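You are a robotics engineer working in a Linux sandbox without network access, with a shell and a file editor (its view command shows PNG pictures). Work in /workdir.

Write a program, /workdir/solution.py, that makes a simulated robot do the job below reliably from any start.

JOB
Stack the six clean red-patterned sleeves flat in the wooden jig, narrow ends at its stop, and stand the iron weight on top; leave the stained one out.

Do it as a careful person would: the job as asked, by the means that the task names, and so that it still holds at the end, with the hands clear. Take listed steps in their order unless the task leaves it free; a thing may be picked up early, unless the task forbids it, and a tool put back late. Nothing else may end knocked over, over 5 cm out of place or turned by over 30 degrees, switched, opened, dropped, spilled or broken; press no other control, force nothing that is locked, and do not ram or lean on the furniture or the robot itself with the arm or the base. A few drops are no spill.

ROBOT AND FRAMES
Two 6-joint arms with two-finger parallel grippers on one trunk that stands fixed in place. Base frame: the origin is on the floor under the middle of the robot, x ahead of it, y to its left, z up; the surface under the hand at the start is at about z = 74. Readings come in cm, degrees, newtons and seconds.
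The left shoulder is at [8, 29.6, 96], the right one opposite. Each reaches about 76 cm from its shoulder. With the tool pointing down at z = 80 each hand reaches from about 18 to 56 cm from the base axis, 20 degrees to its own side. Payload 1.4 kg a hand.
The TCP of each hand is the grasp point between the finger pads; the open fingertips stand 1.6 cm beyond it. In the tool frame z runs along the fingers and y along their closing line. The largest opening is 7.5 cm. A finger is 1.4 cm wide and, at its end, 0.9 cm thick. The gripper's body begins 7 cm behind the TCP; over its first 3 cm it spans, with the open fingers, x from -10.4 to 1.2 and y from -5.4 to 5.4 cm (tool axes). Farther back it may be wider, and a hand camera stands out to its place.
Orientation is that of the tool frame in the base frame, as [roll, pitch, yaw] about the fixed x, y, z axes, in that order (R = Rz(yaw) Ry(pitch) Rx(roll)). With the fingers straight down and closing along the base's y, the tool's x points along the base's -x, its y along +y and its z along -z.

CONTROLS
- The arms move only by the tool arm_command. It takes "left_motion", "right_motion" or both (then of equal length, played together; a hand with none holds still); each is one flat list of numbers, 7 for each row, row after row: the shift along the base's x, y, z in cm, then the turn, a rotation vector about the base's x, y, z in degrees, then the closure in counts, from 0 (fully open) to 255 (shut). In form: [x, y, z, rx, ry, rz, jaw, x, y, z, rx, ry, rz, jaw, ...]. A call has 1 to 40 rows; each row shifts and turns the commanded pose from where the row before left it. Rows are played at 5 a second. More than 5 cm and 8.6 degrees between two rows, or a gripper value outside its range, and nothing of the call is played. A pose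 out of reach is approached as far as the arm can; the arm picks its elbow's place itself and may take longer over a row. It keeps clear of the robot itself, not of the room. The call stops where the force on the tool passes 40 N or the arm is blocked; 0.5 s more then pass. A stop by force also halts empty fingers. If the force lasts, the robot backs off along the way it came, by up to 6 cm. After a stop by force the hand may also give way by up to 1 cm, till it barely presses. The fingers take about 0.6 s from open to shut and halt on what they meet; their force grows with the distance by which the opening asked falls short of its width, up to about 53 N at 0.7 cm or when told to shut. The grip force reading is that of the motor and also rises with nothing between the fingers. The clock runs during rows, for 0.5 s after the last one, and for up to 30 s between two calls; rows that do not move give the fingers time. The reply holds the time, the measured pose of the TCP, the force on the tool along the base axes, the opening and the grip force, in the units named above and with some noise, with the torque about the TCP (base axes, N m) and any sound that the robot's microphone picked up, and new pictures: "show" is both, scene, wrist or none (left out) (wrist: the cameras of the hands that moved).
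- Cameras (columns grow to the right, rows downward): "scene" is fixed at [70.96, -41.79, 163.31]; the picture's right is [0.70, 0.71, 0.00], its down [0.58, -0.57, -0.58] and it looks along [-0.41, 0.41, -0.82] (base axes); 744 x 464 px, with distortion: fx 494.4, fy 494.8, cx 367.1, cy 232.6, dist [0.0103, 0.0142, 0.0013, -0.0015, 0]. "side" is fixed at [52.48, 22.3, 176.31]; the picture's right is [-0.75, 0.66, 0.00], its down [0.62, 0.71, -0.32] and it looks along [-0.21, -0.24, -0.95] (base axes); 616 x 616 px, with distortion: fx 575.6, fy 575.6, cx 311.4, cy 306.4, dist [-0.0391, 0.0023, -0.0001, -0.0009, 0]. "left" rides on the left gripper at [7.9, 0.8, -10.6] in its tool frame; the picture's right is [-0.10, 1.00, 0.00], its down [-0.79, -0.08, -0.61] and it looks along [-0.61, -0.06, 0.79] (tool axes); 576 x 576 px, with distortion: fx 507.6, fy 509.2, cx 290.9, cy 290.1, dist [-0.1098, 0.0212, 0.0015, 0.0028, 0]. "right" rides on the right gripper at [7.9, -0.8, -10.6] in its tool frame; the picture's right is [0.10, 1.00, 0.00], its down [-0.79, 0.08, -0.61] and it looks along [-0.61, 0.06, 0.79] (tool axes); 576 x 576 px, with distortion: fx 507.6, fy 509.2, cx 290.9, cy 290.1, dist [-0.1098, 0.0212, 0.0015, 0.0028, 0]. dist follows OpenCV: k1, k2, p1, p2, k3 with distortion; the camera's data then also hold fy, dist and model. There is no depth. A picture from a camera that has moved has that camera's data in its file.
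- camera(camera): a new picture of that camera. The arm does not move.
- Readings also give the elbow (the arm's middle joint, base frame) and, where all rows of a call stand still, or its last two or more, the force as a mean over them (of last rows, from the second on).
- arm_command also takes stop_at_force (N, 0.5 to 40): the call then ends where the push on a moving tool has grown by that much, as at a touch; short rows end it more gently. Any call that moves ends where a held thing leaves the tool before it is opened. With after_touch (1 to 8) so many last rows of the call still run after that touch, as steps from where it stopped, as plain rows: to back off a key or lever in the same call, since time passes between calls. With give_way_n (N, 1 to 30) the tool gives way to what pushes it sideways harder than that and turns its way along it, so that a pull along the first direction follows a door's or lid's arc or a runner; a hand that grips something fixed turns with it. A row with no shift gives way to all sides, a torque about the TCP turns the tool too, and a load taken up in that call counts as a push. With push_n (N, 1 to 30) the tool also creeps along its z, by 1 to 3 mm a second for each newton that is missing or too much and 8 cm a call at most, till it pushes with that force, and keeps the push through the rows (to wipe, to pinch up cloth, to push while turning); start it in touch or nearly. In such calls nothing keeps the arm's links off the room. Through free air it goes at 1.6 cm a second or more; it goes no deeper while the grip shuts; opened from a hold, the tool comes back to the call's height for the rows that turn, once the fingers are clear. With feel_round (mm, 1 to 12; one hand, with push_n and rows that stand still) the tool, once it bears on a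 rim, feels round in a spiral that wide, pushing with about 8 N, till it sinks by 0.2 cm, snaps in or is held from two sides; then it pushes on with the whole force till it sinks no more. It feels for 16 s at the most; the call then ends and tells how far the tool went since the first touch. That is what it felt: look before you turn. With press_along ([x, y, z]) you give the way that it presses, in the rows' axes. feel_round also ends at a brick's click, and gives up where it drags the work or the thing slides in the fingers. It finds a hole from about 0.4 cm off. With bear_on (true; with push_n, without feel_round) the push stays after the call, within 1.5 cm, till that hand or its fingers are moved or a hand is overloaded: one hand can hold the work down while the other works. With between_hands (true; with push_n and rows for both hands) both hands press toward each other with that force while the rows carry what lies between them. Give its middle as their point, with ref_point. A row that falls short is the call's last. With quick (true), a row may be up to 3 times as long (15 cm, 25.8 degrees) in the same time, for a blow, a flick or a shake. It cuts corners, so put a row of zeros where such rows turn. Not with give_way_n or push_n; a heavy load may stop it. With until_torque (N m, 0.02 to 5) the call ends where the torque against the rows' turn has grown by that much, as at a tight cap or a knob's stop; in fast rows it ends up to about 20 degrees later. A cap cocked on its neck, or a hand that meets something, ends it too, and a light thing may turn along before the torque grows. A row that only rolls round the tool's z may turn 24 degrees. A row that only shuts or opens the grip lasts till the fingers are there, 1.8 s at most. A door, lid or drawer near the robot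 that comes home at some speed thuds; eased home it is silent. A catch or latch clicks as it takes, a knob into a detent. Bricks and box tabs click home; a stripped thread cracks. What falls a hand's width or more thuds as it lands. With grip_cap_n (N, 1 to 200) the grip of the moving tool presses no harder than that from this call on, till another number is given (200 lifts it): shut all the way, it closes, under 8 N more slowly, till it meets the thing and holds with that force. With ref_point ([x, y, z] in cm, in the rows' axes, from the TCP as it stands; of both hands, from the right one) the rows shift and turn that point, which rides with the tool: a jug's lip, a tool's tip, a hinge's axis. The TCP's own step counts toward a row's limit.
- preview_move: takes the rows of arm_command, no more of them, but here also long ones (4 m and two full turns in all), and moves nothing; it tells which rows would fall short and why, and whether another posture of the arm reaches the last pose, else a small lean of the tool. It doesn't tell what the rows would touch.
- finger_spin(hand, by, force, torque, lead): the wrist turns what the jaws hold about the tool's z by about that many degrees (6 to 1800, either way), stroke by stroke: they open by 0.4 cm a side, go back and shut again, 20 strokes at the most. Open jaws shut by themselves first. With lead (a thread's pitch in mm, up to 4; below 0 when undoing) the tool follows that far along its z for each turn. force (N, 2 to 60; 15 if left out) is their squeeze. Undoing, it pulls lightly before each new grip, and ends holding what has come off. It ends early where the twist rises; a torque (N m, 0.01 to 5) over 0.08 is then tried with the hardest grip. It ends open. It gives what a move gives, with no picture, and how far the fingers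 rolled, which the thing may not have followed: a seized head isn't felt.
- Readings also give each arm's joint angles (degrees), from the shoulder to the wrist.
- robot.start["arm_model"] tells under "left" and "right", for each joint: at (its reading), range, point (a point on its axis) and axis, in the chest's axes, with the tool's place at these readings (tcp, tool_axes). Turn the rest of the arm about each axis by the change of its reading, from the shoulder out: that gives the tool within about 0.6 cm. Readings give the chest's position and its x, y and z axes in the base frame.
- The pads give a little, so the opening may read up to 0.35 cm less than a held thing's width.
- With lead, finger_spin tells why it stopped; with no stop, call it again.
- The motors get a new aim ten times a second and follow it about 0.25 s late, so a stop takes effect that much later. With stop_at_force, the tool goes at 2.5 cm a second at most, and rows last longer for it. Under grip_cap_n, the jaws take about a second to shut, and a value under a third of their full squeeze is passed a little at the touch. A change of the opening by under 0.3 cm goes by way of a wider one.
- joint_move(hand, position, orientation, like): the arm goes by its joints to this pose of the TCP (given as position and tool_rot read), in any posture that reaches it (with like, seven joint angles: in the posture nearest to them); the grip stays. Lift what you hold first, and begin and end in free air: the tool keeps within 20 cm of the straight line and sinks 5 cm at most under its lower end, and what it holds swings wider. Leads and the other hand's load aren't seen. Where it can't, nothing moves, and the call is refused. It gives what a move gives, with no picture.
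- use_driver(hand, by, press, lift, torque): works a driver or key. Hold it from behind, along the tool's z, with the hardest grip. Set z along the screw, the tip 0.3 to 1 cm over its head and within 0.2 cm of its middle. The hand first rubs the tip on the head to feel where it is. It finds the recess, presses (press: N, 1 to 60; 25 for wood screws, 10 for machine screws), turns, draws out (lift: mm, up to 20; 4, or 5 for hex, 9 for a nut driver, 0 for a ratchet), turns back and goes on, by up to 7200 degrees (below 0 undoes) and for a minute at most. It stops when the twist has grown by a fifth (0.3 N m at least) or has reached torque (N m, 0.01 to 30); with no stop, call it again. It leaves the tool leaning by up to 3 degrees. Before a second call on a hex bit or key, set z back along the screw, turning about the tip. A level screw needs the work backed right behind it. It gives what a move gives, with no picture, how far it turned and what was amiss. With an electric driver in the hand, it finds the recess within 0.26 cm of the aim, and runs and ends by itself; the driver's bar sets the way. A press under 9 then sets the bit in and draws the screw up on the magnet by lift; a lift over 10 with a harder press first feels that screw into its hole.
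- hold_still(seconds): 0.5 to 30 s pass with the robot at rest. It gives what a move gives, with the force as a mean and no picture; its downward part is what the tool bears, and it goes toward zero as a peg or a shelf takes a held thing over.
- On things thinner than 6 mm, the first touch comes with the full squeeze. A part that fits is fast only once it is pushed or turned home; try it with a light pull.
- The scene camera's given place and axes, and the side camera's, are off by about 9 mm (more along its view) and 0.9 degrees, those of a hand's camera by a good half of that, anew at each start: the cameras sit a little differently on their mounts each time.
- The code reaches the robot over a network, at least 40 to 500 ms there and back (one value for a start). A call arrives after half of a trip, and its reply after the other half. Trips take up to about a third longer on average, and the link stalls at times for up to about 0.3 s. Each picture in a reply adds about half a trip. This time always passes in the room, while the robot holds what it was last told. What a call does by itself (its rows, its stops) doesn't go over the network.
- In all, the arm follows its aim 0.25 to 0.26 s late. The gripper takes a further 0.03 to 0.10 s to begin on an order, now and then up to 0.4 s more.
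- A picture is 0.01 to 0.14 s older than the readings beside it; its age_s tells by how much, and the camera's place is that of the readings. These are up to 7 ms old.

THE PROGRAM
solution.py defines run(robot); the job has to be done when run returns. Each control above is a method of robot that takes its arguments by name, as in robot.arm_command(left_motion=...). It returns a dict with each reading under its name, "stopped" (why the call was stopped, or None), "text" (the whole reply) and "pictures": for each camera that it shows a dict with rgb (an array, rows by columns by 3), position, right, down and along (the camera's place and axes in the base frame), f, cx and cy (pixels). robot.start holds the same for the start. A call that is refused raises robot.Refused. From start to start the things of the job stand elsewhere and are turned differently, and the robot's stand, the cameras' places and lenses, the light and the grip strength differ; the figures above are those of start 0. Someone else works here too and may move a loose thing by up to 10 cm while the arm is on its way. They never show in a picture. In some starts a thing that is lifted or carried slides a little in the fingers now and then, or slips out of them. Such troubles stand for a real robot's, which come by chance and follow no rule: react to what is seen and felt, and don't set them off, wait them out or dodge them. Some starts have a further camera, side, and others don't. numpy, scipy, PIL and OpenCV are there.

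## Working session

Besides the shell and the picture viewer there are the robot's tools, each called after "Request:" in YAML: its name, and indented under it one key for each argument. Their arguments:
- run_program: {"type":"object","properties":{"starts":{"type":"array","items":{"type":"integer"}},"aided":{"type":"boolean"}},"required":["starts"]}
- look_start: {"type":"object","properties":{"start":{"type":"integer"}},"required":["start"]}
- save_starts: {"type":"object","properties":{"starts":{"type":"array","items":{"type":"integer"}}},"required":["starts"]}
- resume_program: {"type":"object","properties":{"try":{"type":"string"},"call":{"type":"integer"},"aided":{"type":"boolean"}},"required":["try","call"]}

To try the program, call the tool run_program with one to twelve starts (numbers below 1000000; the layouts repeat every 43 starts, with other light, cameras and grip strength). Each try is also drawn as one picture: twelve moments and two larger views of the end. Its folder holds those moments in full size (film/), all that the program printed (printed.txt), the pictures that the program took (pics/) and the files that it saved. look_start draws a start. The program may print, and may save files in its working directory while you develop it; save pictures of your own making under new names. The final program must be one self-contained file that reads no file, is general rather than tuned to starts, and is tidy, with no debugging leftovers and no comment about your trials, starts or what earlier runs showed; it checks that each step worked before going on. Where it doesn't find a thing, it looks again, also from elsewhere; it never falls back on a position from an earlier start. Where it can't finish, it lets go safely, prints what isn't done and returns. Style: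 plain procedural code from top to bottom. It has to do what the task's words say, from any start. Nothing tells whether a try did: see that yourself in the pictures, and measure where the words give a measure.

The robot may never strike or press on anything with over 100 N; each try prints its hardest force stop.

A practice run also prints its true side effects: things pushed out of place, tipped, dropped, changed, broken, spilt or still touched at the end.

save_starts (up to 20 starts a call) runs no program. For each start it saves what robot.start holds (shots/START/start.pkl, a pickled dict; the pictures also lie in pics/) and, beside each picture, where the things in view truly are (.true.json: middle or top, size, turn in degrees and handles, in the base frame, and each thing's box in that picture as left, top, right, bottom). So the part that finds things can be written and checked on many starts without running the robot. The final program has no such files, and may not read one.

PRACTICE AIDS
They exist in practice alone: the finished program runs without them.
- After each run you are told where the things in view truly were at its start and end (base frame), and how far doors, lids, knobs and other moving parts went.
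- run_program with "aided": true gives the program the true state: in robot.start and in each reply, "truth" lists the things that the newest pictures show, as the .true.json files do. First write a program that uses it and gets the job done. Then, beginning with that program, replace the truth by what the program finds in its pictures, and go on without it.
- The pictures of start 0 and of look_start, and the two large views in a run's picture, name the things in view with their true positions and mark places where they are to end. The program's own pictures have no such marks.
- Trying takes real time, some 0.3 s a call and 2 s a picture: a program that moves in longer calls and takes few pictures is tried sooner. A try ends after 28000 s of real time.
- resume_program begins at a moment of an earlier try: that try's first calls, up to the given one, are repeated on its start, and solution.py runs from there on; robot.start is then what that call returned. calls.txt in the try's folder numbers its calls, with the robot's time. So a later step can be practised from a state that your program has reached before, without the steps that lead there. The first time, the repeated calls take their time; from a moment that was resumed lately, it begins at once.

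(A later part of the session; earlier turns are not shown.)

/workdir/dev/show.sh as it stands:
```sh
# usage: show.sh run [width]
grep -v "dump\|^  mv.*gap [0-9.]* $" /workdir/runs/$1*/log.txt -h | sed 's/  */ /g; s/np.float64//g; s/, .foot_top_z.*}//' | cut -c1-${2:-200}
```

```bash
cd /workdir; ls runs/065_start51 | head -100 | tr '\n' ' '; echo; ls runs/065_start51/film; grep -v dump runs/065_start51/log.txt | sed 's/  */ /g; s/np.float64//g' | cut -c1-190 | head -130
```

```text
calls.txt d01.pkl d02.pkl d03.pkl d04.pkl d05.pkl d06.pkl d07.pkl d08.pkl d09.pkl d10.pkl d11.pkl d12.pkl d13.pkl d14.pkl d15.pkl d16.pkl d17.pkl d18.pkl d19.pkl d20.pkl d21.pkl d22.pkl d23.pkl d24.pkl d25.pkl d26.pkl d27.pkl d28.pkl d29.pkl d30.pkl d31.pkl d32.pkl d33.pkl d34.pkl d35.pkl d36.pkl d37.pkl d38.pkl d39.pkl d40.pkl d41.pkl d42.pkl d43.pkl d44.pkl d45.pkl d46.pkl d47.pkl d48.pkl d49.pkl d50.pkl film film.png log.txt pics printed.txt solution.py v01_sleeve0.jpg v02_sleeve0.jpg v03_check.jpg v04_check.jpg v05_stop.jpg v06_sleeve1.jpg v07_check.jpg v08_check.jpg v09_stop.jpg v10_sleeve2.jpg v11_sleeve2.jpg v12_sleeve2.jpg v13_sleeve2.jpg v14_sleeve3.jpg v15_sleeve3.jpg v16_sleeve3.jpg v17_sleeve3.jpg v18_sleeve3.jpg v19_sleeve3.jpg v20_check.jpg v21_stop.jpg v22_sleeve4.jpg v23_nolook.jpg v24_check.jpg v25_stop.jpg v26_sleeve5.jpg v27_sleeve5.jpg v28_sleeve5.jpg v29_sleeve5.jpg v30_sleeve5.jpg v31_check.jpg v32_stop.jpg v33_sleeve6.jpg v34_sleeve6.jpg v35_sleeve6.jpg v36_sleeve6.jpg v37_sleeve6.jpg v38_sleeve6.jpg v39_sleeve6.jpg v40_sleeve6.jpg v41_sleeve6.jpg v42_sleeve6.jpg v43_check.jpg 
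00_0s.png
01_26s.png
02_53s.png
03_88s.png
04_116s.png
05_150s.png
06_189s.png
07_239s.png
08_300s.png
09_416s.png
10_515s.png
11_624s.png
 mv r t 3.3 err [-0.23 -0.13 0.11] [-0.34 -0.53 0.2 ] F [ 3.3 -3.9 -0.2] gap 7.49 
 cam [-0.5 0.5 -4. ] [ 0.03 -0.82 -0.03 1.63 0.13 1.57] 175 0.94
 mv r t 5.9 err [ 0.37 -0.23 -0.15] [-0.22 -0.1 -0.14] F [-2.6 2.3 3.6] gap 1.99 
 cam [ 0. 0. -0.] [ 0.44 0.63 -0.02 -0.06 0.27 0.31] 99 0.93
 mv l t 8.2 err [ 0.08 -0.07 -0.24] [ 0.6 -0.09 1.5 ] F [-5.2 -1.3 -1.9] gap 7.51 
SLEEVE 0
 mv r t 10.6 err [-0.54 0.04 -0.31] [-0.17 0.61 0.13] F [ 0.3 -0.1 -5. ] gap 7.52 
 cam [ 0. 0. -0.] [-0.26 -0.7 -0.36 -1.62 0.5 0.41] 119 1.0
 sleeve 0 [-0.28 16.55 -0.96] [-0. 0. 0.01 -0.06 0.02 -0. ] 134 [0.99 0.99] blot 0.0
 mv r t 13.4 err [0.19 0.07 0.07] [-0.01 0.01 -0.24] F [-4. -2.9 2. ] gap 3.44 
 mv r t 15.2 err [-0.35 -0.15 0.9 ] [ 0.44 1.03 -0.09] F [-3.1 -6.3 19.1] gap 3.44 
 touch [-0.39 -0.14 -0.51] -1.4
 mv r t 16.6 err [-0.19 -0. -0.29] [ 0.09 0.8 -0.16] F [ 0.9 1.6 -3.1] gap 3.44 
 slid [-0.22 -1.2 0.15]
 mv r t 18.0 err [-0.26 -0.56 -0.19] [-0.59 0.87 -0.13] F [-5.4 -7.8 7.7] gap 3.43 
 slid [-0.3 -0.98 0.11]
 mv r t 19.6 err [-0.22 -1.19 -0.14] [-2.19 1.29 -0.94] F [ -5.5 -12.3 14.6] gap 3.49 
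 slid [-0.29 -0.88 0.08]
 mv r t 21.6 err [-0.26 -2. -0.13] [-3.44 1.08 -1.04] F [ -9.1 -19.7 23.5] gap 3.47 
 slid [-0.31 -0.64 0.08]
 mv r t 24.2 err [-0.39 -1.52 -0.6 ] [-4.38 1.92 -1.97] F [-0.1 1.6 -5.7] gap 3.42 stopped in row 9 (right hand): the force on the tool passed its limit at 40 N (the readings are from after 
 RESYNC 1.68 ['stopped in row 9 (right hand): the force on the tool passed its limit at 40 N (the readings are from after the stop); the commanded pose is now the measured one']
 shut 15.2 [14.96 -4.5 0.66] 0.02
 mv r t 28.0 err [1.15 0.08 1.22] [-0.4 -3.97 -0.48] F [-1.1 2.2 -3.5] gap 0.02 
 mv r t 29.8 err [0.38 0.04 0.41] [-1.08 -2.4 0.75] F [ 5.4 1.2 -2.2] gap 7.43 
 cam [ 0. 0. -0.] [ 0.05 -0.15 -0.16 0.6 -0.16 -0.25] 93 0.98
 sleeve 0 [-0.25 16.59 -1.06] [ 0.01 0.02 0.02 -0.15 0.07 -0. ] 97 [0.98 0.99] blot 0.0
 mv r t 32.5 err [0.87 0.53 0.26] [ 0.49 -1.25 -1.07] F [-3.6 -3. 3. ] gap 3.45 
 mv r t 34.3 err [-0.15 0.11 0.84] [ 1.58 0.21 -0.1 ] F [-1.2 -3.5 13.4] gap 3.41 
 touch [-0.16 0.17 -0.58] -1.4
 mv r t 35.6 err [-0.01 0.05 -0.28] [ 0.25 -0.29 0.1 ] F [-1.2 0.5 -4.2] gap 3.42 
 slid [ 0. -1.14 0.09]
 mv r t 37.0 err [-0.18 -0.56 -0.22] [-0.84 0.52 -0.42] F [-2.9 -4.1 4.9] gap 3.43 
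 slid [-0.2 -0.99 0.02]
 mv r t 38.6 err [-0.11 -1.17 -0.16] [-2.18 0.78 -1.06] F [ -5.1 -11.5 12.1] gap 3.46 
 slid [-0.16 -0.85 -0. ]
 mv r t 40.6 err [-0.11 -2.01 -0.15] [-3.89 0.71 -1.11] F [ -7.1 -18.3 19.8] gap 3.5 
 slid [-0.15 -0.66 0. ]
 mv r t 43.2 err [-0.55 -1.43 -0.62] [-5.37 2.06 -1.22] F [ 0. 2.4 -5. ] gap 3.45 stopped in row 9 (right hand): the force on the tool passed its limit at 40 N (the readings are from after t
 RESYNC 1.65 ['stopped in row 9 (right hand): the force on the tool passed its limit at 40 N (the readings are from after the stop); the commanded pose is now the measured one']
 shut 15.36 [14.98 -4.2 0.62] 0.12
 mv r t 47.2 err [0.92 0.35 0.99] [ 0.62 -3.38 0.45] F [-1.4 1.1 -2.8] gap 0.12 
 mv r t 48.8 err [ 0.53 -0.06 -0.16] [-0.83 -1.29 -0.47] F [-5.5 1.9 1. ] gap 0.12 
 mv r t 50.2 err [ 1.01 -0.42 -0.46] [-2.03 -1.54 -1.1 ] F [-3.4 2.9 0.8] gap 0.12 
 mv r t 53.0 err [0.44 0.33 0.13] [ 0.47 -2.25 -0.19] F [ 1.8 -3.8 -3.9] gap 0.12 
 mv r t 54.6 err [ 0.93 0.08 -0.09] [-1.34 -3.28 0.64] F [ 1.6 -3.3 -3.7] gap 0.12 
 mv r t 58.5 err [ 0.32 -0.14 0.23] [-0.03 0.99 -1. ] F [ 0. 1.3 -3.8] gap 2.02 
 cam [ 0. 0. -0.] [ 0.23 0.23 -0.32 0.76 -0.28 0.08] 100 0.95
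 mv r t 61.3 err [-0.21 0.05 0.14] [0.01 0.87 0.24] F [ 2.9 -3.2 -1.6] gap 7.46 
 cam [ 0. 0. -0.] [-0.65 -0.82 -0.02 0.15 0.4 0.73] 316 1.0
 seen [11 12 14 16]
 faults [0. 0. 0. 0.01] [0.65 0.65 0.65 0.65 0.65 0.65 0.75 0.75 0.75]
 drag [-0.75 0. 0. ] (7, 0, 0) (0, -8, (55.0))
 mv r t 64.8 err [-0.18 0.16 -0.55] [1.58 0.11 1.85] F [-3.2 -2.9 1.6] gap 0.0 
 mv r t 66.0 err [-0.85 -0.41 -0.77] [0.01 0.7 1.09] F [ 1.1 -1.5 1.7] gap 0.0 
 mv r t 67.2 err [0.35 0.18 0.18] [ 0.61 -1.02 -0.05] F [ 0.9 -0.9 -3.1] gap 0.0 
 mv r t 68.8 err [-0.16 -0.16 0.64] [ 0.04 0.09 -0.17] F [-1.5 -0.6 14. ] gap 0.0 
 touch [-0.16 -0.16 -0.33] -0.972165379807987
 mv r t 70.1 err [1.08 0.34 0.47] [ 1.09 -2.42 -0.18] F [4.3 0.9 2. ] gap 0.0 
 short [-0.6 -0.07 -0. ] [4.3 0.9 2. ]
 mv r t 71.5 err [1.39 0.47 0.42] [ 1. -2.35 0.02] F [3.9 1.1 9.3] gap 0.0 
 short [-0.48 -0.15 -0. ] [3.9 1.1 9.3]
 mv r t 72.9 err [1.65 0.56 0.43] [ 1.01 -3.06 0.23] F [5.3 1.8 5.3] gap 0.0 
 short [-0.41 -0.14 -0. ] [5.3 1.8 5.3]
 mv r t 74.2 err [1.77 0.61 0.46] [ 1.25 -3.23 0.12] F [4.8 1.1 4.8] gap 0.0 
 short [-0.24 -0.08 -0. ] [4.8 1.1 4.8]
 mv r t 75.6 err [0.63 0.12 0.03] [ 0.94 -1.36 1.63] F [-0.7 1.5 -3.7] gap 0.0 
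 mv r t 79.6 err [ 0.82 -0.35 0.51] [-0.7 0.71 -0.42] F [-0.3 0.8 3. ] gap 7.4 
 cam [ 0. 0. -0.] [-0.18 0.14 0.09 -0.04 0.35 0.34] 291 0.88
 seen [15 16 11 16]
 faults [0.01 0.02 0. 0.01] [0.35 0.35 0.35 0.35 0.35 0.35 0.35 0.35 0.35]
 mv r t 82.1 err [ 0. -0.17 -0.02] [0.03 0. 0.56] F [-4.8 1. 0.4] gap 7.4 
 cam [ 0. 0. -0.] [-0.02 -0.15 -0.04 -0.73 -0.61 -0.1 ] 368 0.9
 seen [19]
 on stop 0.0
SLEEVE 1
 mv r t 85.2 err [-0.71 -0.22 -0.29] [-1.13 1.91 0.98] F [-4.3 -3.9 1.3] gap 7.4 
 cam [ 0. 0. -0.] [-0.27 0.23 -0.01 -1.2 0.42 -0.39] 135 1.02
 sleeve 1 [-0.04 23.21 0.66] [-0. 0.03 0. -0.17 0.01 -0.07] 154 [1.01 0.99] blot 0.0
 mv r t 88.0 err [-0.03 0.09 -0.3 ] [ 0.08 -0.09 -0.37] F [-4.1 -3.1 3.1] gap 3.43 
 mv r t 89.6 err [-0.39 -0.05 0.96] [0.62 0.62 1.02] F [-2.8 -3.2 13.2] gap 3.42 
 touch [-0.4 -0.02 -0.45] -1.4
 mv r t 91.0 err [-0.19 0.18 -0.35] [0.51 0.54 0.59] F [ 4. 4.2 -2.7] gap 3.42 
 slid [-0.21 -1. 0.09]
 mv r t 92.3 err [-0.1 -0.08 -0.09] [-0.71 0.39 -0.79] F [-0.7 -1.6 -1.3] gap 3.43 
 slid [-0.13 -0.52 0.22]
 mv r t 93.7 err [0.13 0.03 0.24] [ 0.34 -0.25 -0.1 ] F [-3.5 -4.1 2.5] gap 3.43 
 slid [0.14 0.44 0.43]
 mv r t 95.3 err [ 0.07 -0.34 -0.03] [-0.33 0.3 -0.2 ] F [-3.8 -5.8 3.7] gap 3.43 
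 slid [0.05 1.15 0.14]
 mv r t 97.7 err [-0.71 -0.7 -0.32] [-1.75 1.3 0.32] F [0.7 0.8 3.1] gap 3.43 
 shut 15.44 [15.03 -2.57 1.98] 0.15
 mv r t 101.4 err [ 0.25 -0.24 0.29] [-0.14 -1.88 0.68] F [-1.5 1.4 -2.7] gap 0.15 
 mv r t 103.0 err [ 0.63 -0.46 -0.17] [-1.65 -1.17 -0.98] F [-4.8 0.9 0.6] gap 0.15 
 mv r t 104.7 err [ 0.84 -0.53 -0.19] [-1.96 -1.98 -1.11] F [-4.6 4.1 2.1] gap 0.15 
 mv r t 107.5 err [ 0.33 -0.27 -0.08] [-0.33 -1.33 -0.91] F [ 1. -3. -2.6] gap 0.15 
 mv r t 109.0 err [ 0.3 -0.16 -0.16] [-0.28 -1.24 -0.64] F [ 1. -3.6 -3.9] gap 0.15 
 mv r t 113.2 err [ 0.41 -0.22 0.09] [-0.26 -0.37 -0.48] F [ 1.3 1.5 -3.3] gap 2.06 
 cam [ 0. 0. -0.] [ 0.07 -0.04 0.05 -0. 0.23 0.24] 138 1.0
 mv r t 115.9 err [-0.16 -0.08 0.25] [-0.31 0.41 0.56] F [ 3.8 -3.3 -1.5] gap 7.47 
 cam [ 0. 0. -0.] [-0.69 -0.76 -0.03 -0.12 0.24 0.46] 426 0.97
 seen [11 13 14 16]
 faults [0. 0.02 0.01 0.01] [0.65 0.65 0.65 0.65 0.65 0.65 0.65 0.75 0.65]
 drag [-0.75 0. 0. ] (7, 0, 0) (0, -8, (55.0))
 mv r t 119.4 err [-0.51 0.07 -0.68] [ 1.73 -0.1 1.53] F [-3. -1.9 0.3] gap 0.0 
 mv r t 120.6 err [-1. -0.52 -0.85] [0.14 0.25 0.94] F [ 0.4 -0.5 2.2] gap 0.0 
 mv r t 121.9 err [ 0.2 0.11 -0.13] [ 0.48 -0.81 -0.05] F [-1.8 -1.9 -0.6] gap 0.0 
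 mv r t 123.5 err [-0.04 -0.02 0.76] [ 0.18 -0.01 -0.08] F [-1.7 -1.3 14.1] gap 0.0 
 touch [-0.04 -0.02 -0.11] -0.8721653798079869
 mv r t 124.9 err [0.8 0.35 0.47] [ 0.37 -1.44 -0.23] F [ 4.8 1.6 -1.1] gap 0.0 
 short [-0.32 -0.08 -0. ] [ 4.8 1.6 -1.1]
 mv r t 126.1 err [0.93 0.46 0.43] [ 0.76 -1.58 -0.12] F [4.5 0. 6.7] gap 0.0 
 short [-0.23 -0.13 -0. ] [4.5 0. 6.7]
 mv r t 127.4 err [0.72 0.34 0.44] [ 1.43 -1.44 1.55] F [-1.5 0.9 -3.1] gap 0.0 
 mv r t 131.4 err [ 0.84 -0.22 0.9 ] [-0.05 0.9 -0.58] F [0.1 0.9 3. ] gap 7.51 
 cam [ 0. 0. -0.] [-0.09 0.1 0.08 -0.1 0.38 0.43] 419 0.92
 seen [14 16 11 16]
 faults [0.03 0.02 0.02 0.01] [0.15 0.25 0.25 0.25 0.25 0.25 0.25 0.35 0.25]
 mv r t 133.7 err [ 0.11 -0.17 -0.07] [ 0.05 -0.64 0.76] F [-4.1 2. 0.7] gap 7.51 
 cam [ 0. 0. -0.] [-0.03 -0.09 -0.07 -0.6 -0.7 -0.41] 465 0.93
 seen [19]
 on stop 0.0
SLEEVE 2
 mv r t 137.0 err [-0.89 -0.27 -0.46] [-1.63 2.35 0.76] F [-2.7 -3.3 1.8] gap 7.51 
 cam [ 0. 0. -0.] [-0.38 -0.13 -0.41 -1.58 0.13 -0.29] 157 1.01
 sleeve 2 [ 0.12 31. -2.16] [-0. 0.01 -0.01 -0.15 -0.03 -0.02] 177 [1.01 0.99] blot 11.0
 mv r t 141.0 err [ 1.57 -0.85 -0.61] [-2.01 -2.59 -1.8 ] F [-2.8 2.9 -0.4] gap 7.51 
 mv l t 144.0 err [-0.65 -0.22 -0.56] [-0.26 1.03 0.15] F [1.2 0. 2.6] gap 7.51 
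 cam [-0.5 -0.5 4. ] [ 0.13 -1.14 -0.43 -1.34 -0.38 -1.25] 201 0.97
 sleeve 2 [ 0.07 29.34 -2.01] [ 0.06 -0.08 -0.11 -0.54 0.09 -0.2 ] 206 [1.02 0.96] blot 8.0625
```

```bash
cd /workdir; grep -v dump runs/065_start51/log.txt | sed 's/  */ /g; s/np.float64//g' | cut -c1-190 | tail -60; cat runs/065_start51/printed.txt
```

```text
 mv l t 556.2 err [0.35 0.65 1.19] [ 1.01 -0.88 0.1 ] F [-4. 6. 11.6] gap 0.0 
 short [-0.05 -0.89 -0. ] [-4. 6. 11.6]
 mv l t 557.6 err [0.45 0.51 1.23] [ 1.01 -1.01 -0.08] F [-4.5 6.3 11. ] gap 0.0 
 short [-0.12 -0.13 -0. ] [-4.5 6.3 11. ]
 mv l t 559.0 err [ 0.42 -0.17 -0.09] [ 0.1 -1.01 -0.18] F [-0.9 -0.7 -2.9] gap 0.0 
 mv l t 560.9 err [0.08 0.16 0.01] [ 0.24 -0.13 -0.55] F [ 3. -3.4 -0.7] gap 7.51 
 cam [ 0. 0. -0.] [-0.11 -0.01 -0.17 0.29 -0.37 -0.26] 196 0.97
 sleeve 6 [-0.66 30.91 0.59] [ 0.03 0.1 0.05 -0.01 0.19 0.03] 231 [0.94 0.99] blot 0.0
 mv l t 564.7 err [ 0.51 0.13 -0.06] [ 0.53 -1.46 -0.16] F [-4.7 -1.2 -2.4] gap 7.51 
 mv r t 568.5 err [-0.13 -0.26 0.03] [-0.22 -0.09 0.75] F [-2.6 -2.9 1.2] gap 7.48 
 cam [ 0. 0. -0.] [-0.08 -0.14 0.09 0.09 0.09 0.18] 477 0.98
 sleeve 6 [-0.61 29.82 -0.17] [ 0. -0.06 -0.01 0.03 -0.02 0.02] 525 [1. 1.] blot 0.0
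 mv r t 571.6 err [-0.02 0.11 -0.5 ] [ 0.17 -0.09 -0.17] F [-4.5 -4.1 2.2] gap 3.44 
 mv r t 573.2 err [ 0.03 -0.04 0.94] [ 1.07 -0.1 -0.16] F [-2.4 -3.8 11.1] gap 3.44 
 touch [ 0.03 -0. -0.47] -1.4
 mv r t 574.6 err [ 0.15 0.15 -0.2 ] [ 0.45 -0.15 -0.3 ] F [ 1.3 2.1 -2.9] gap 3.44 
 slid [ 0.15 -1.04 0.13]
 mv r t 576.0 err [-0. -0.07 0.04] [-0.09 0.47 -1.07] F [-4. -5.7 2.7] gap 3.44 
 slid [-0.03 -0.48 0.22]
 mv r t 577.4 err [-0.05 -0.3 -0.01] [-0.52 -0.04 0.27] F [-4.1 -6. 4.1] gap 3.44 
 slid [-0.05 0.08 0.07]
 mv r t 579.0 err [-0.03 -1.19 -0.02] [-2.16 1.06 -0.67] F [-4.5 -9.6 7.9] gap 3.47 
 slid [-0.07 0.23 0.05]
 mv r t 581.6 err [-0.51 -0.87 -0.25] [-1.78 0.31 0.04] F [0.8 2.1 3.1] gap 3.44 
 shut 15.42 [15.27 -2.82 1.99] 0.11
 mv r t 585.4 err [ 0.04 -0.33 0.06] [-0.47 -0.8 -0.06] F [ 3.1 3.4 -2.3] gap 0.11 
 mv r t 587.0 err [ 0.24 -0.52 -0.28] [-1.82 -0.13 -1.36] F [ 4.7 2.4 -3.5] gap 0.11 
 mv r t 588.5 err [ 0.65 -0.69 -0.37] [-2.52 -0.53 -1.68] F [-4.7 0.9 2.5] gap 0.11 
 mv r t 590.3 err [ 0.58 -0.91 -0.45] [-2.41 -1.05 -1.24] F [-4.7 3.3 1.3] gap 0.11 
 mv r t 593.1 err [ 0.5 -0.6 -0.24] [-0.72 -2.33 -1.52] F [ 1.9 -2.8 -3.6] gap 0.11 
 mv r t 594.7 err [ 0.98 -0.24 0.18] [-0.91 -2.77 -0.74] F [ 1.7 -3.4 -3.6] gap 0.11 
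 mv r t 598.6 err [ 0.25 -0.16 0.1 ] [ 0.07 0.54 -0.9 ] F [ 0.9 1.3 -4.4] gap 2.01 
 cam [ 0. 0. -0.] [-0.45 0.15 -0.07 0.02 -0.53 -0.49] 89 0.91
 mv r t 601.3 err [-0.18 0.02 0.24] [0.01 0.63 1.89] F [ 3.2 -2.8 -1.1] gap 7.46 
 cam [ 0. 0. -0.] [-0.1 -0.78 0.37 -0.21 0.94 1.12] 418 0.96
 seen [12 13 14 16]
 faults [0. 0. 0.01 0. ] [0.85 0.85 0.85 0.85 0.85 0.75 0.85 0.75 0.75]
 drag [-0.95 0. 0. ] (7, 0, 0) (0, -8, (55.0))
 mv r t 604.7 err [-0.71 0.09 -1.09] [ 2.3 -0.57 0.79] F [0.3 0.1 3.4] gap 0.0 
 mv r t 605.9 err [ 0.49 0.46 -0.56] [ 1.76 -2.45 0.81] F [ 0.4 -2. 1.8] gap 0.0 
 mv r t 607.0 err [-0.94 -0.59 -0.33] [-0.75 1.37 0.06] F [-1.8 -2.4 -1.1] gap 0.0 
 mv r t 608.2 err [-0.08 0.06 -0.14] [ 0.21 -0.23 -0.13] F [-1.1 -2.2 -1.6] gap 0.0 
 mv r t 609.8 err [-1.66 -1. 0.45] [-1.16 1.97 1.29] F [-3.2 1. 15. ] gap 0.0 
 touch [-1.72 -1.03 -0.03] -0.4721653798079869
 mv r t 611.2 err [1.22 0.32 0.38] [-1.22 1.9 1.28] F [34.6 16.7 -0.6] gap 0.0 
 short [-0.7 -0.03 -0. ] [34.6 16.7 -0.6]
 mv r t 612.5 err [ 0.07 -0.42 0.51] [-0.01 -0.55 0.42] F [8.6 1.6 4.4] gap 0.0 
 short [ 0.94 0.74 -0. ] [8.6 1.6 4.4]
 mv r t 613.9 err [-0.57 -0.93 0.43] [-0.04 -0.41 0.33] F [-12.3 -15.9 13.9] gap 0.0 
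 short [ 0.92 0.73 -0. ] [-12.3 -15.9 13.9]
 mv r t 615.3 err [-1.4 -1.49 0.3 ] [-0.38 0.17 0.17] F [-19. -19.6 12.6] gap 0.0 
 short [1.1 0.78 0. ] [-19. -19.6 12.6]
 mv r t 616.9 err [ 0.11 -0.14 -3.69] [-0.32 -0.1 -0.16] F [ 1.5 0.8 -4.4] gap 0.0 stopped in row 3 (right hand): the force on the tool passed its limit at 40 N (the readings are from after 
 RESYNC 3.7 ['stopped in row 3 (right hand): the force on the tool passed its limit at 40 N (the readings are from after the stop); the commanded pose is now the measured one']
 mv r t 619.9 err [ 0.03 -0.05 -3.64] [-0.32 0.26 -0.02] F [-0.1 0.2 -1.9] gap 0.0 stopped in row 4 (right hand): the force on the tool changed by as much as was asked; the commanded pose no
 RESYNC 3.64 ["stopped in row 4 (right hand): the force on the tool changed by as much as was asked; the commanded pose now lies on the row's line, as far along as the tool got"]
 mv r t 621.4 err [ -2.24 21.36 -19.24] [ 4.32 -7.24 55.51] F [ 1.2 1.4 -4. ] gap 0.0 stopped in row 4 (right hand): the force on the tool passed its limit at 40 N (the readings are from aft
 RESYNC 28.83 ['stopped in row 4 (right hand): the force on the tool passed its limit at 40 N (the readings are from after the stop); the commanded pose is now the measured one']
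 mv r t 624.3 err [ -2.28 21.38 -19.19] [ 4.46 -7.05 55.52] F [ 0.2 0.2 -2.8] gap 0.0 stopped in row 4 (right hand): the force on the tool changed by as much as was asked; the commanded pose
 RESYNC 28.82 ["stopped in row 4 (right hand): the force on the tool changed by as much as was asked; the commanded pose now lies on the row's line, as far along as the tool got"]
Not done: stacking the clean sleeves and standing the weight on them, because the right arm is blocked.
Not done: taking the right hand clear, because the right arm is blocked.
```

View /workdir/runs/065_start51/film.png

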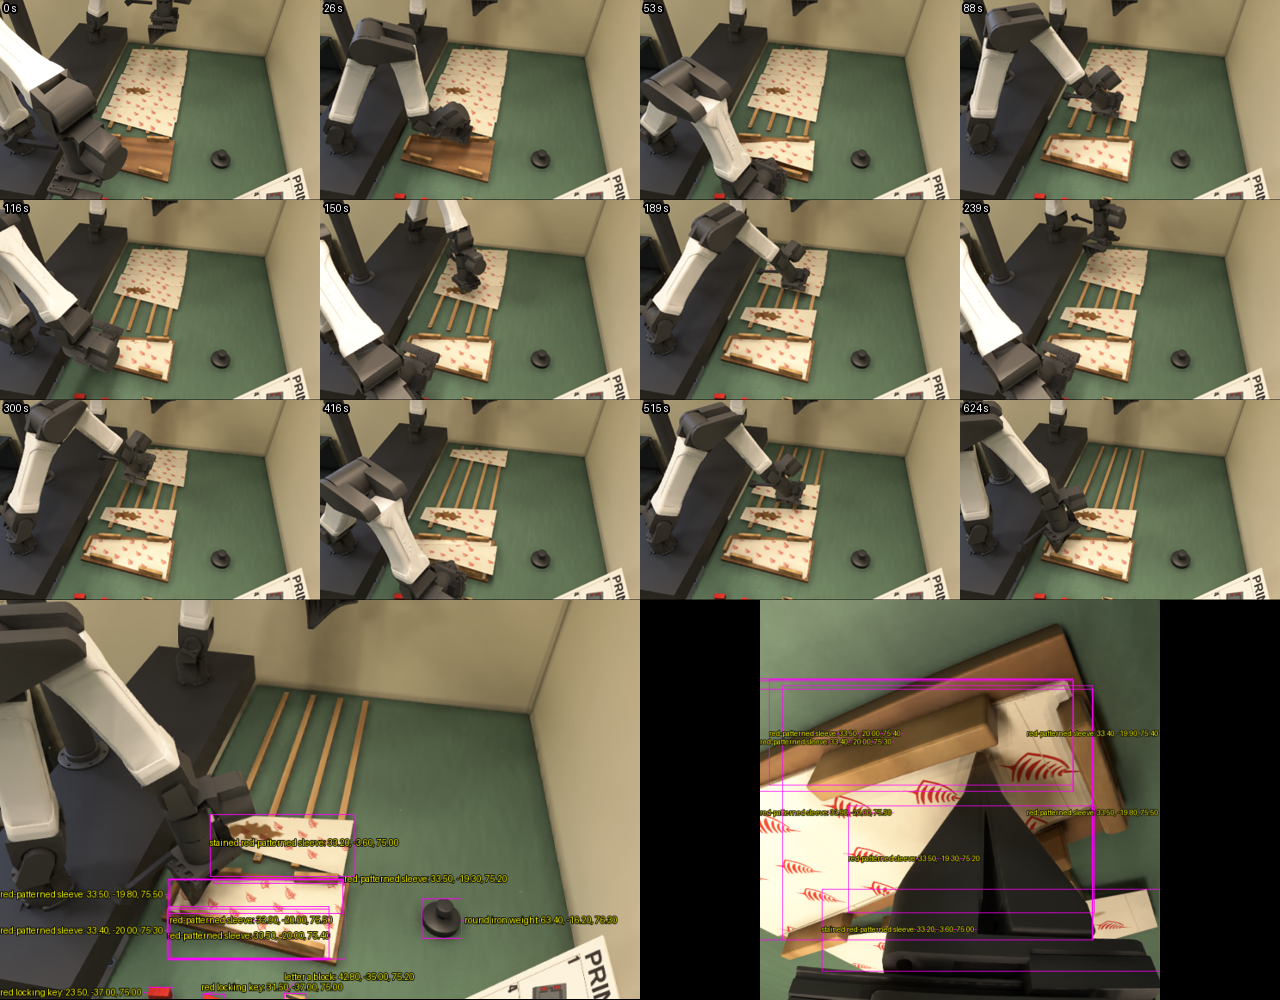

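View /workdir/runs/065_start58/film.png

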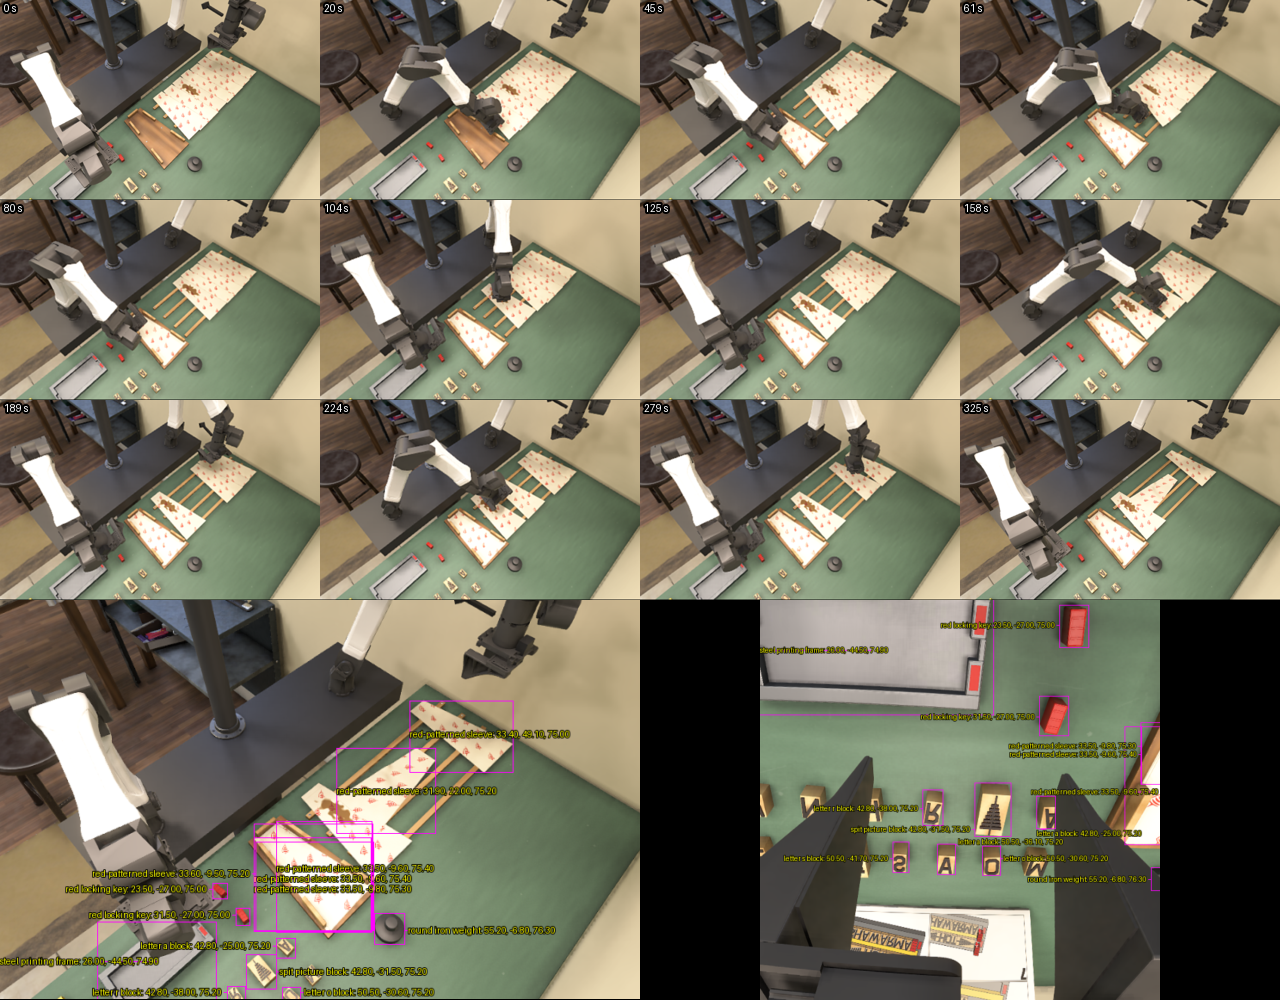

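```bash
cd /workdir; ls runs/065_start51/pics | tail -5; ls runs/065_start58/film; python3 -c "
from PIL import Image
a=Image.open('runs/065_start51/film/11_624s.png'); print(a.size)
a=a.crop((100,120,420,440)).resize((960,960),Image.LANCZOS); a.save('dev/a.png')
"; grep -v dump runs/065_start58/log.txt | sed 's/  */ /g; s/np.float64//g' | cut -c1-190 | tail -75; cat runs/065_start58/printed.txt
```

```text
328_right.png
345_right.json
345_right.png
346_right.json
346_right.png
00_0s.png
01_20s.png
02_45s.png
03_61s.png
04_80s.png
05_104s.png
06_125s.png
07_158s.png
08_189s.png
09_224s.png
10_279s.png
11_325s.png
(640, 400)
 seen [16 16 15 16]
 faults [0.05 0.02 0.01 0.01] [0.25 0.25 0.15 0.15 0.05 0.15 0.05 0.05 0.05]
 mv r t 258.2 err [-0.46 -0.11 -0.23] [-0.54 1.38 -0.1 ] F [-4.3 -0.5 0.3] gap 7.47 
 cam [ 0. 0. -0.] [-0.27 0.18 0.52 -0.75 -1.16 -0.57] 630 0.98
 seen [19]
 on stop 0.0
SLEEVE 5
 mv r t 260.3 err [ 0.13 0.16 -0.08] [-0.17 -0.14 -0.73] F [-0.4 0.8 -3.5] gap 7.47 
 mv l t 262.6 err [-0.03 -0.07 -0.09] [ 0.14 -0.18 -0.25] F [ 5.4 1.5 -0.1] gap 7.51 
 cam [ 0. 0. -0.] [ 0.58 0.16 0.02 -0.2 0.18 0.43] 175 1.03
 sleeve 5 [-0.01 51.95 -0.56] [ 0.09 -0.02 -0.13 -0.7 0.09 -0.35] 209 [1. 1.01] blot 0.0
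 drag [-0.64 -7.25 0.56] [11.38 -1.5 0. ] (0, -8, (-40.09060544745925))
 mv l t 264.9 err [-0.14 -0.23 0.27] [0.1 0.72 1.23] F [0.2 0.3 2.3] gap 0.0 
 mv l t 266.2 err [ 0.02 -0.03 0.16] [-0.01 0.22 0.36] F [ 0. -0.5 2.7] gap 0.0 
 mv l t 267.8 err [-0.22 -0.09 0.74] [-0.19 0.46 -0.07] F [-1. -1.9 12.1] gap 0.0 
 touch [-0.23 -0.09 -0.34] -1.072165379807987
 mv l t 269.1 err [1.14 1.35 0.98] [ 3.6 -1.91 0.05] F [2.3 4.9 6.6] gap 0.0 
 short [-0.16 -0.99 -0. ] [2.3 4.9 6.6]
 mv l t 271.1 err [1.01 1.41 0.91] [ 3.66 -2.19 0.27] F [2.1 5.1 8.8] gap 0.0 
 short [ 0.08 -0.36 -0. ] [2.1 5.1 8.8]
 mv l t 272.9 err [1.26 1.92 0.9 ] [ 5.76 -2.09 0.11] F [ 1.7 5.6 13. ] gap 0.0 
 short [-0.22 -0.62 -0. ] [ 1.7 5.6 13. ]
 mv l t 274.3 err [ 0.62 0.18 -0.18] [ 0.66 -1.46 -0.11] F [-0.6 -1.7 -3.8] gap 0.0 
 mv l t 276.2 err [-0.17 0.05 0.05] [ 0.07 -0.29 0.24] F [-1.3 -1.9 -4. ] gap 7.46 
 cam [ 0. 0. -0.] [-0.22 -0.09 -0.11 0.13 -0.47 -0.17] 212 1.0
 sleeve 5 [-1.06 44.9 1.01] [ 0.05 0.06 -0. -0.36 0.19 -0.17] 257 [1.01 0.99] blot 0.0
 drag [ 0.16 -7.08 -1.01] [11.9 -1.5 0. ] (0, -8, (-41.31082058612421))
 mv l t 278.6 err [-0.05 -0.28 0.12] [0.37 0.25 0.65] F [-3.8 0.5 -1. ] gap 0.01 
 mv l t 280.0 err [-0.03 -0.17 -0.02] [ 0.03 0.28 -0.48] F [ 0.1 -1.6 1.9] gap 0.01 
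 mv l t 281.5 err [-0.16 0.01 0.76] [ 0.08 0.5 -0.09] F [-1.5 -3.4 14.4] gap 0.01 
 touch [-0.17 0.01 -0.31] -1.072165379807987
 mv l t 282.9 err [0.79 1.15 0.86] [ 3.49 -1.1 0.16] F [ 2.5 2.8 13.8] gap 0.01 
 short [ 0.09 -1.07 0. ] [ 2.5 2.8 13.8]
 mv l t 284.8 err [0.4 1.51 0.82] [ 4.45 -0.84 0.18] F [ 0.3 5.3 14.2] gap 0.01 
 short [ 0.42 -0.67 0. ] [ 0.3 5.3 14.2]
 mv l t 286.8 err [0.6 2.54 0.95] [ 4.93 -1.23 1.95] F [-5.4 15.1 11.5] gap 0.01 
 short [-0.08 -1.23 -0. ] [-5.4 15.1 11.5]
 mv l t 288.3 err [0.35 1.43 0.84] [ 4.65 -1.2 -0.07] F [ 0.1 4.2 15. ] gap 0.01 
 short [0.23 0.73 0. ] [ 0.1 4.2 15. ]
 mv l t 289.6 err [-0.05 0.04 -0.77] [0.46 0.48 0.01] F [-1.1 -2.1 -4.3] gap 0.01 
 mv l t 291.8 err [ 0.21 0.12 -0.03] [-0.19 -0.22 0.42] F [-0.2 -1.2 -2.7] gap 7.45 
 cam [ 0. 0. -0.] [-0.32 -0.07 -0.09 0.91 -0.84 0.32] 253 1.01
 sleeve 5 [-1.14 37.73 -1.21] [-0.02 0.05 -0.13 0.06 -0.31 0.01] 276 [0.98 0.93] blot 0.0
 drag [ 0.46 -7.23 1.21] [12.01 -1.5 0. ] (0, -8, (-38.71485548707548))
 mv l t 294.3 err [ 0.05 -0.06 0.27] [0.13 0.12 0.91] F [-3.9 1.8 -0.3] gap 0.02 
 mv l t 295.6 err [-0.22 0.03 0.05] [-0.06 0.35 -0.43] F [-0.5 -0.2 2.9] gap 0.02 
 mv l t 297.2 err [ 0.39 -0.14 1. ] [ 0.03 -0.96 0.4 ] F [-2.7 0.9 17.5] gap 0.02 
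 touch [ 0.42 -0.13 -0.07] -1.072165379807987
 mv l t 298.5 err [0.55 0.98 0.89] [ 2.96 -1.42 0.15] F [-0.1 4.6 14.4] gap 0.02 
 short [ 0.12 -1.12 0. ] [-0.1 4.6 14.4]
 mv l t 300.2 err [0.57 3.06 0.93] [ 5.98 -1.4 1.87] F [-8. 17. 13.5] gap 0.02 
 short [ 0.01 -2.41 -0. ] [-8. 17. 13.5]
 mv l t 302.6 err [0.28 7.23 1.03] [ 7.98 -1.18 2.67] F [-1.7 6.4 2.3] gap 0.02 stopped in row 8 (left hand): the force on the tool passed its limit at 40 N (the readings are from after the 
 RESYNC 7.31 ['stopped in row 8 (left hand): the force on the tool passed its limit at 40 N (the readings are from after the stop); the commanded pose is now the measured one']
 short [ 0.29 -4.9 -0. ] [-1.7 6.4 2.3]
 mv l t 304.0 err [-0.19 0.23 -3.56] [6.5 0.1 0.96] F [ 3.7 -13.1 -27.6] gap 0.02 
 mv l t 305.7 err [ 5.67 0.96 -9.2 ] [ -0.4 -4.03 -20.8 ] F [ 3.1 1.1 -5.5] gap 1.42 stopped in row 6 (left hand): the force on the tool passed its limit at 40 N (the readings are from after
 RESYNC 10.85 ['stopped in row 6 (left hand): the force on the tool passed its limit at 40 N (the readings are from after the stop); the commanded pose is now the measured one']
 mv l t 311.9 err [ 0.09 -0.18 0.2 ] [ 0.21 -0.07 -0.35] F [ 1.7 1.4 -3.9] gap 7.5 
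 cam [ 0. 0. -0.] [-0.12 0.08 -0.1 0.62 -0.37 0.33] 101 0.62
 cam [ 0. 0.3 -0. ] [-0.11 -0.1 -0.09 0.49 -0.36 0.25] 102 0.63
 cam [ 0. 0.5 -0. ] [-0.12 -0.48 -0.1 0.56 -0.4 0.31] 101 0.62
 sleeve 5 [ 0.71 30.77 -11.57] [-0.08 0.09 -0.01 0.67 -0.08 0.35] 128 [0.62 0.01] blot 11.0
 mv l t 315.0 err [ 0.09 -0.05 0.13] [ 0.11 -0.05 -0.15] F [-1.2 -0.5 -4.7] gap 7.5 
 cam [ 0. 0. -0.] [-0.21 0.09 0.05 0.58 -0.13 0.15] 140 0.62
 cam [ 0. 0.3 -0. ] [-0.21 -0.14 0.07 0.52 -0.12 0.14] 140 0.62
 cam [ 0. 0.5 -0. ] [-0.2 -0.39 0.05 0.57 -0.1 0.14] 139 0.62
 sleeve 5 [-8.22 20.47 7.04] [-0.14 -0.01 0.13 0.75 0.16 0.26] 266 [0.69 0.28] blot 2.4375
 mv l t 318.2 err [ 0.06 -0.06 -0.06] [-0.2 -0.05 -0.05] F [-1.3 -0.6 -4.1] gap 7.5 
 cam [ 0. 0. -0.] [-0.23 -0. 0.05 0.57 0.08 0.03] 205 0.71
 cam [-0.3 0.3 -0. ] [ 0.06 -0.21 0.05 0.46 0.05 -0. ] 203 0.71
 cam [ 0. 0.5 -0. ] [-0.23 -0.51 0.04 0.58 0.07 0.04] 205 0.71
 sleeve 5 [-0.94 15.77 3. ] [ 0.02 -0.04 0. 0.05 0.04 0.02] 375 [0.66 0. ] blot 9.5
 mv r t 322.5 err [ 0.24 0.92 -0.51] [ 1.96 -0.73 -1.34] F [-6.1 0.5 -2.3] gap 7.47 
 mv l t 325.0 err [ 0.17 -0.01 -0.27] [ 0.25 -0.6 0.18] F [-5.4 -2. -3.6] gap 7.5 
Not done: stacking the clean sleeves and standing the weight on them, because sleeve 6 of the row is not found.
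```

View /workdir/dev/a.png

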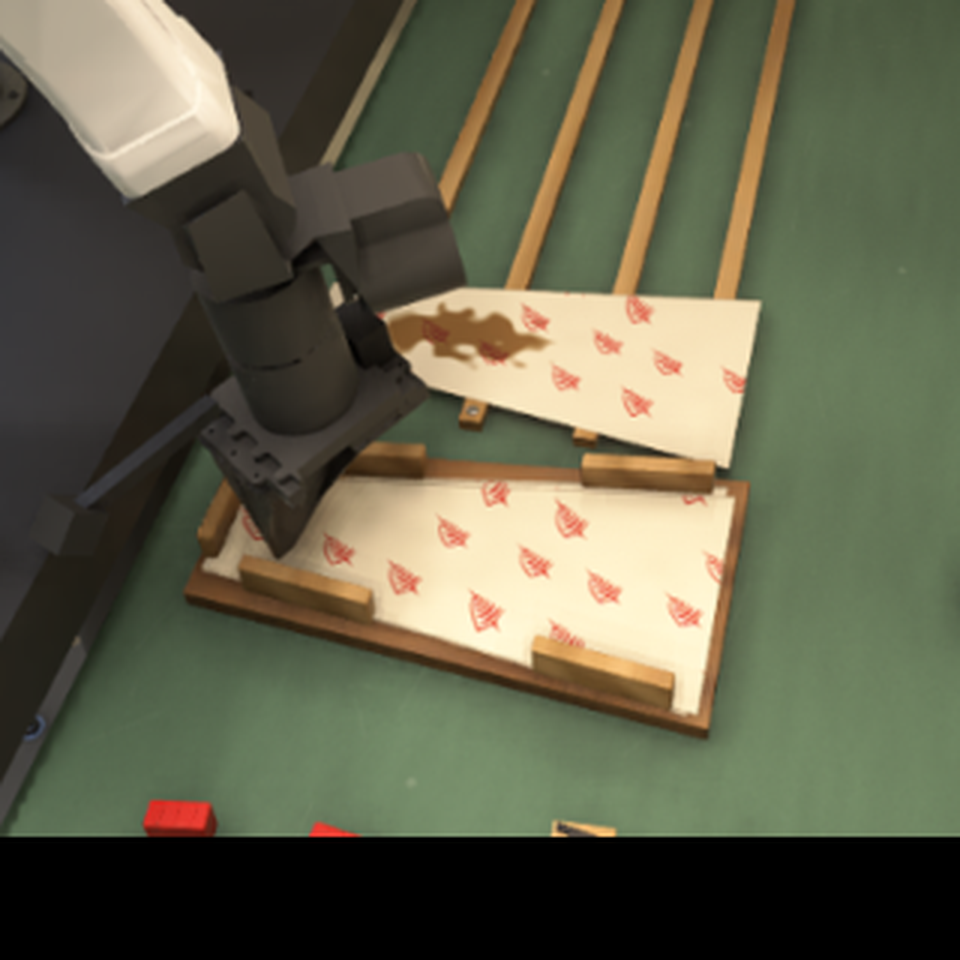

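```bash
cd /workdir; tail -14 runs/065_start51/calls.txt | cut -c1-700; echo; tail -14 runs/065_start58/calls.txt | cut -c1-500
```

```text
300 601.3 s arm_command
301 604.7 s arm_command
302 605.9 s arm_command
303 607.0 s arm_command
304 608.2 s arm_command
305 609.8 s arm_command
306 611.2 s arm_command
307 612.5 s arm_command
308 613.9 s arm_command
309 615.3 s arm_command
310 616.9 s arm_command
311 619.9 s arm_command
312 621.4 s arm_command
313 624.3 s arm_command

151 291.8 s arm_command
152 294.3 s arm_command
153 295.6 s arm_command
154 297.2 s arm_command
155 298.5 s arm_command
156 300.2 s arm_command
157 302.6 s arm_command
158 304.0 s arm_command
159 305.7 s arm_command
160 311.9 s arm_command
161 315.0 s arm_command
162 318.2 s arm_command
163 322.5 s arm_command
164 325.0 s arm_command
```

```bash
cd /workdir; cat > dev/diag.py <<'EOF'
import numpy as np
def run(robot):
    print(robot.start.get("text"))
    for k in robot.start:
        if k not in ("pictures", "arm_model", "truth", "text"): print(k, robot.start[k])
    for cam in ("scene", "side", "left", "right"):
        try:
            r = robot.camera(camera=cam)
            for t in r.get("truth", []):
                if "sleeve" in t["name"] and cam in ("scene",): print(t)
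        except Exception as e:
            print(cam, e)
    print(robot.hold_still(seconds=1)["text"])
EOF
cp dev/diag.py solution.py
```

```text
(no output)
```

Request:
resume_program:
  try: "065_start58"
  call: 158
  aided: true

```text
start 58: the program ran to its end; ended at 302 s after 5 calls; force stops 0; side effects: none; picture: runs/066_start58/film.png
truly, at the start (base frame, cm): red-patterned sleeve middle [33.4, 49.2, 75.0]; red-patterned sleeve middle [33.7, 41.9, 75.0]; red-patterned sleeve middle [34.0, 35.1, 75.0]; red-patterned sleeve middle [33.4, 27.9, 75.0]; red-patterned sleeve middle [34.0, 13.9, 75.0]; red-patterned sleeve middle [33.4, 6.8, 75.0]; round iron weight middle [55.2, -6.8, 76.3], turned -95.0 degrees; steel printing frame middle [26.0, -44.5, 74.9], turned -90.0 degrees; red locking key middle [31.5, -27.0, 75.0], turned -98.0 degrees; letter r block middle [42.8, -38.0, 75.2], turned -96.0 degrees; red locking key middle [23.5, -27.0, 75.0], turned -83.0 degrees; spit picture block middle [42.8, -31.5, 75.2], turned -2.0 degrees; letter a block middle [42.8, -25.0, 75.2], turned -87.0 degrees; letter a block middle [50.5, -36.1, 75.2], turned 88.0 degrees; letter s block middle [50.5, -41.7, 75.2], turned -93.0 degrees; letter o block middle [50.5, -30.6, 75.2], turned -85.0 degrees
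truly, at the end (base frame, cm): red-patterned sleeve middle [33.4, 49.1, 75.0]; red-patterned sleeve middle [33.1, 18.4, 75.0]; red-patterned sleeve middle [33.7, -9.7, 75.4]; red-patterned sleeve middle [33.5, -9.6, 75.4]; red-patterned sleeve middle [33.5, -9.9, 75.3]; red-patterned sleeve middle [33.5, -9.6, 75.2]; round iron weight middle [55.2, -6.8, 76.3], turned -95.0 degrees; stained red-patterned sleeve middle [32.8, 5.9, 75.0]; red locking key middle [23.5, -27.0, 75.0], turned -83.0 degrees; red locking key middle [31.5, -27.0, 75.0], turned -98.0 degrees; letter a block middle [42.8, -25.0, 75.2], turned -87.0 degrees; spit picture block middle [42.8, -31.5, 75.2], turned -2.0 degrees; steel printing frame middle [26.0, -44.5, 74.9], turned -90.0 degrees; letter r block middle [42.8, -38.0, 75.2], turned -96.0 degrees; letter m block middle [50.5, -25.0, 75.2], turned -94.0 degrees; letter o block middle [50.5, -30.6, 75.2], turned -85.0 degrees
rip_force 40.6
left_joint angles [26.9, 17.2, 0.0, 130.2, 19.7, 81.7, -13.1]
left_elbow [14.9, 25.45, 121.19]
right_position [27.32, -24.41, 91.23]
right_tool_rot [136.0, 2.7, 165.6]
right_force [0.5, -0.2, -2.7]
right_torque [0.05, -0.03, 0.0]
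right_finger_gap 7.5
right_grip_force 0.1
right_joint angles [-16.5, -3.0, 0.0, 134.1, 48.2, 46.0, -2.9]
right_elbow [6.59, -30.14, 122.38]
left joints allow a turn about the tool's z of [110.0, -140.0]
chest position [0.02, 0.01, 96.02]
chest axes [[1.0, 0.0, 0.0], [0.0, 1.0, 0.0], [0.0, 0.0, 1.0]]
{'name': 'red-patterned sleeve', 'centre': [33.4, 49.1, 75.0], 'corners': [[19.7, 51.8, 75.0], [19.7, 46.2, 75.0], [46.5, 43.2, 75.0], [46.4, 55.2, 75.0]], 'top_z': 75.1}
{'name': 'red-patterned sleeve', 'centre': [33.1, 18.4, 75.0], 'corners': [[19.3, 20.9, 75.0], [19.4, 15.3, 75.0], [46.3, 12.7, 75.0], [46.0, 24.7, 75.0]], 'top_z': 75.1}
{'name': 'red-patterned sleeve', 'centre': [33.7, -9.7, 75.4], 'corners': [[19.9, -7.3, 75.4], [20.1, -12.9, 75.4], [46.9, -15.4, 75.4], [46.6, -3.4, 75.4]], 'top_z': 75.5}
{'name': 'red-patterned sleeve', 'centre': [33.5, -9.6, 75.4], 'corners': [[19.7, -7.3, 75.3], [19.9, -12.9, 75.3], [46.8, -15.2, 75.3], [46.4, -3.2, 75.3]], 'top_z': 75.4}
{'name': 'red-patterned sleeve', 'centre': [33.5, -9.9, 75.3], 'corners': [[19.8, -7.2, 75.3], [19.8, -12.8, 75.3], [46.7, -15.8, 75.3], [46.6, -3.8, 75.3]], 'top_z': 75.3}
{'name': 'red-patterned sleeve', 'centre': [33.5, -9.6, 75.2], 'corners': [[19.7, -7.3, 75.2], [19.9, -12.9, 75.2], [46.8, -15.2, 75.2], [46.4, -3.2, 75.2]], 'top_z': 75.2}
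{'name': 'stained red-patterned sleeve', 'centre': [32.8, 5.9, 75.0], 'corners': [[19.1, 8.5, 75.0], [19.2, 2.9, 75.0], [46.0, 0.0, 75.0], [45.9, 12.0, 75.0]], 'top_z': 75.1}
t: 302.0
left_position: [31.12, 15.45, 79.5]
left_tool_rot: [-174.0, 14.1, 139.3]
left_force: [0.6, -0.9, -3.5]
left_mean force: [-0.15, -1.53, -3.43]
left_torque: [0.04, -0.07, 0.06]
left_finger_gap: 0.0
left_grip_force: 40.3
left_joint angles: [26.9, 17.2, 0.0, 130.1, 20.5, 80.8, -13.6]
left_elbow: [14.57, 25.63, 121.28]
right_position: [27.33, -24.42, 91.24]
right_tool_rot: [136.0, 2.8, 165.6]
right_force: [1.0, -0.5, -1.6]
right_mean force: [1.04, 0.12, -1.85]
right_torque: [0.08, 0.01, 0.0]
right_finger_gap: 7.5
right_grip_force: 0.0
right_joint angles: [-16.5, -3.1, 0.0, 134.1, 48.2, 46.0, -2.9]
right_elbow: [6.59, -30.14, 122.38]
chest position: [0.02, 0.01, 96.02]
chest axes: [[1.0, 0.0, 0.0], [0.0, 1.0, 0.0], [0.0, 0.0, 1.0]]
```

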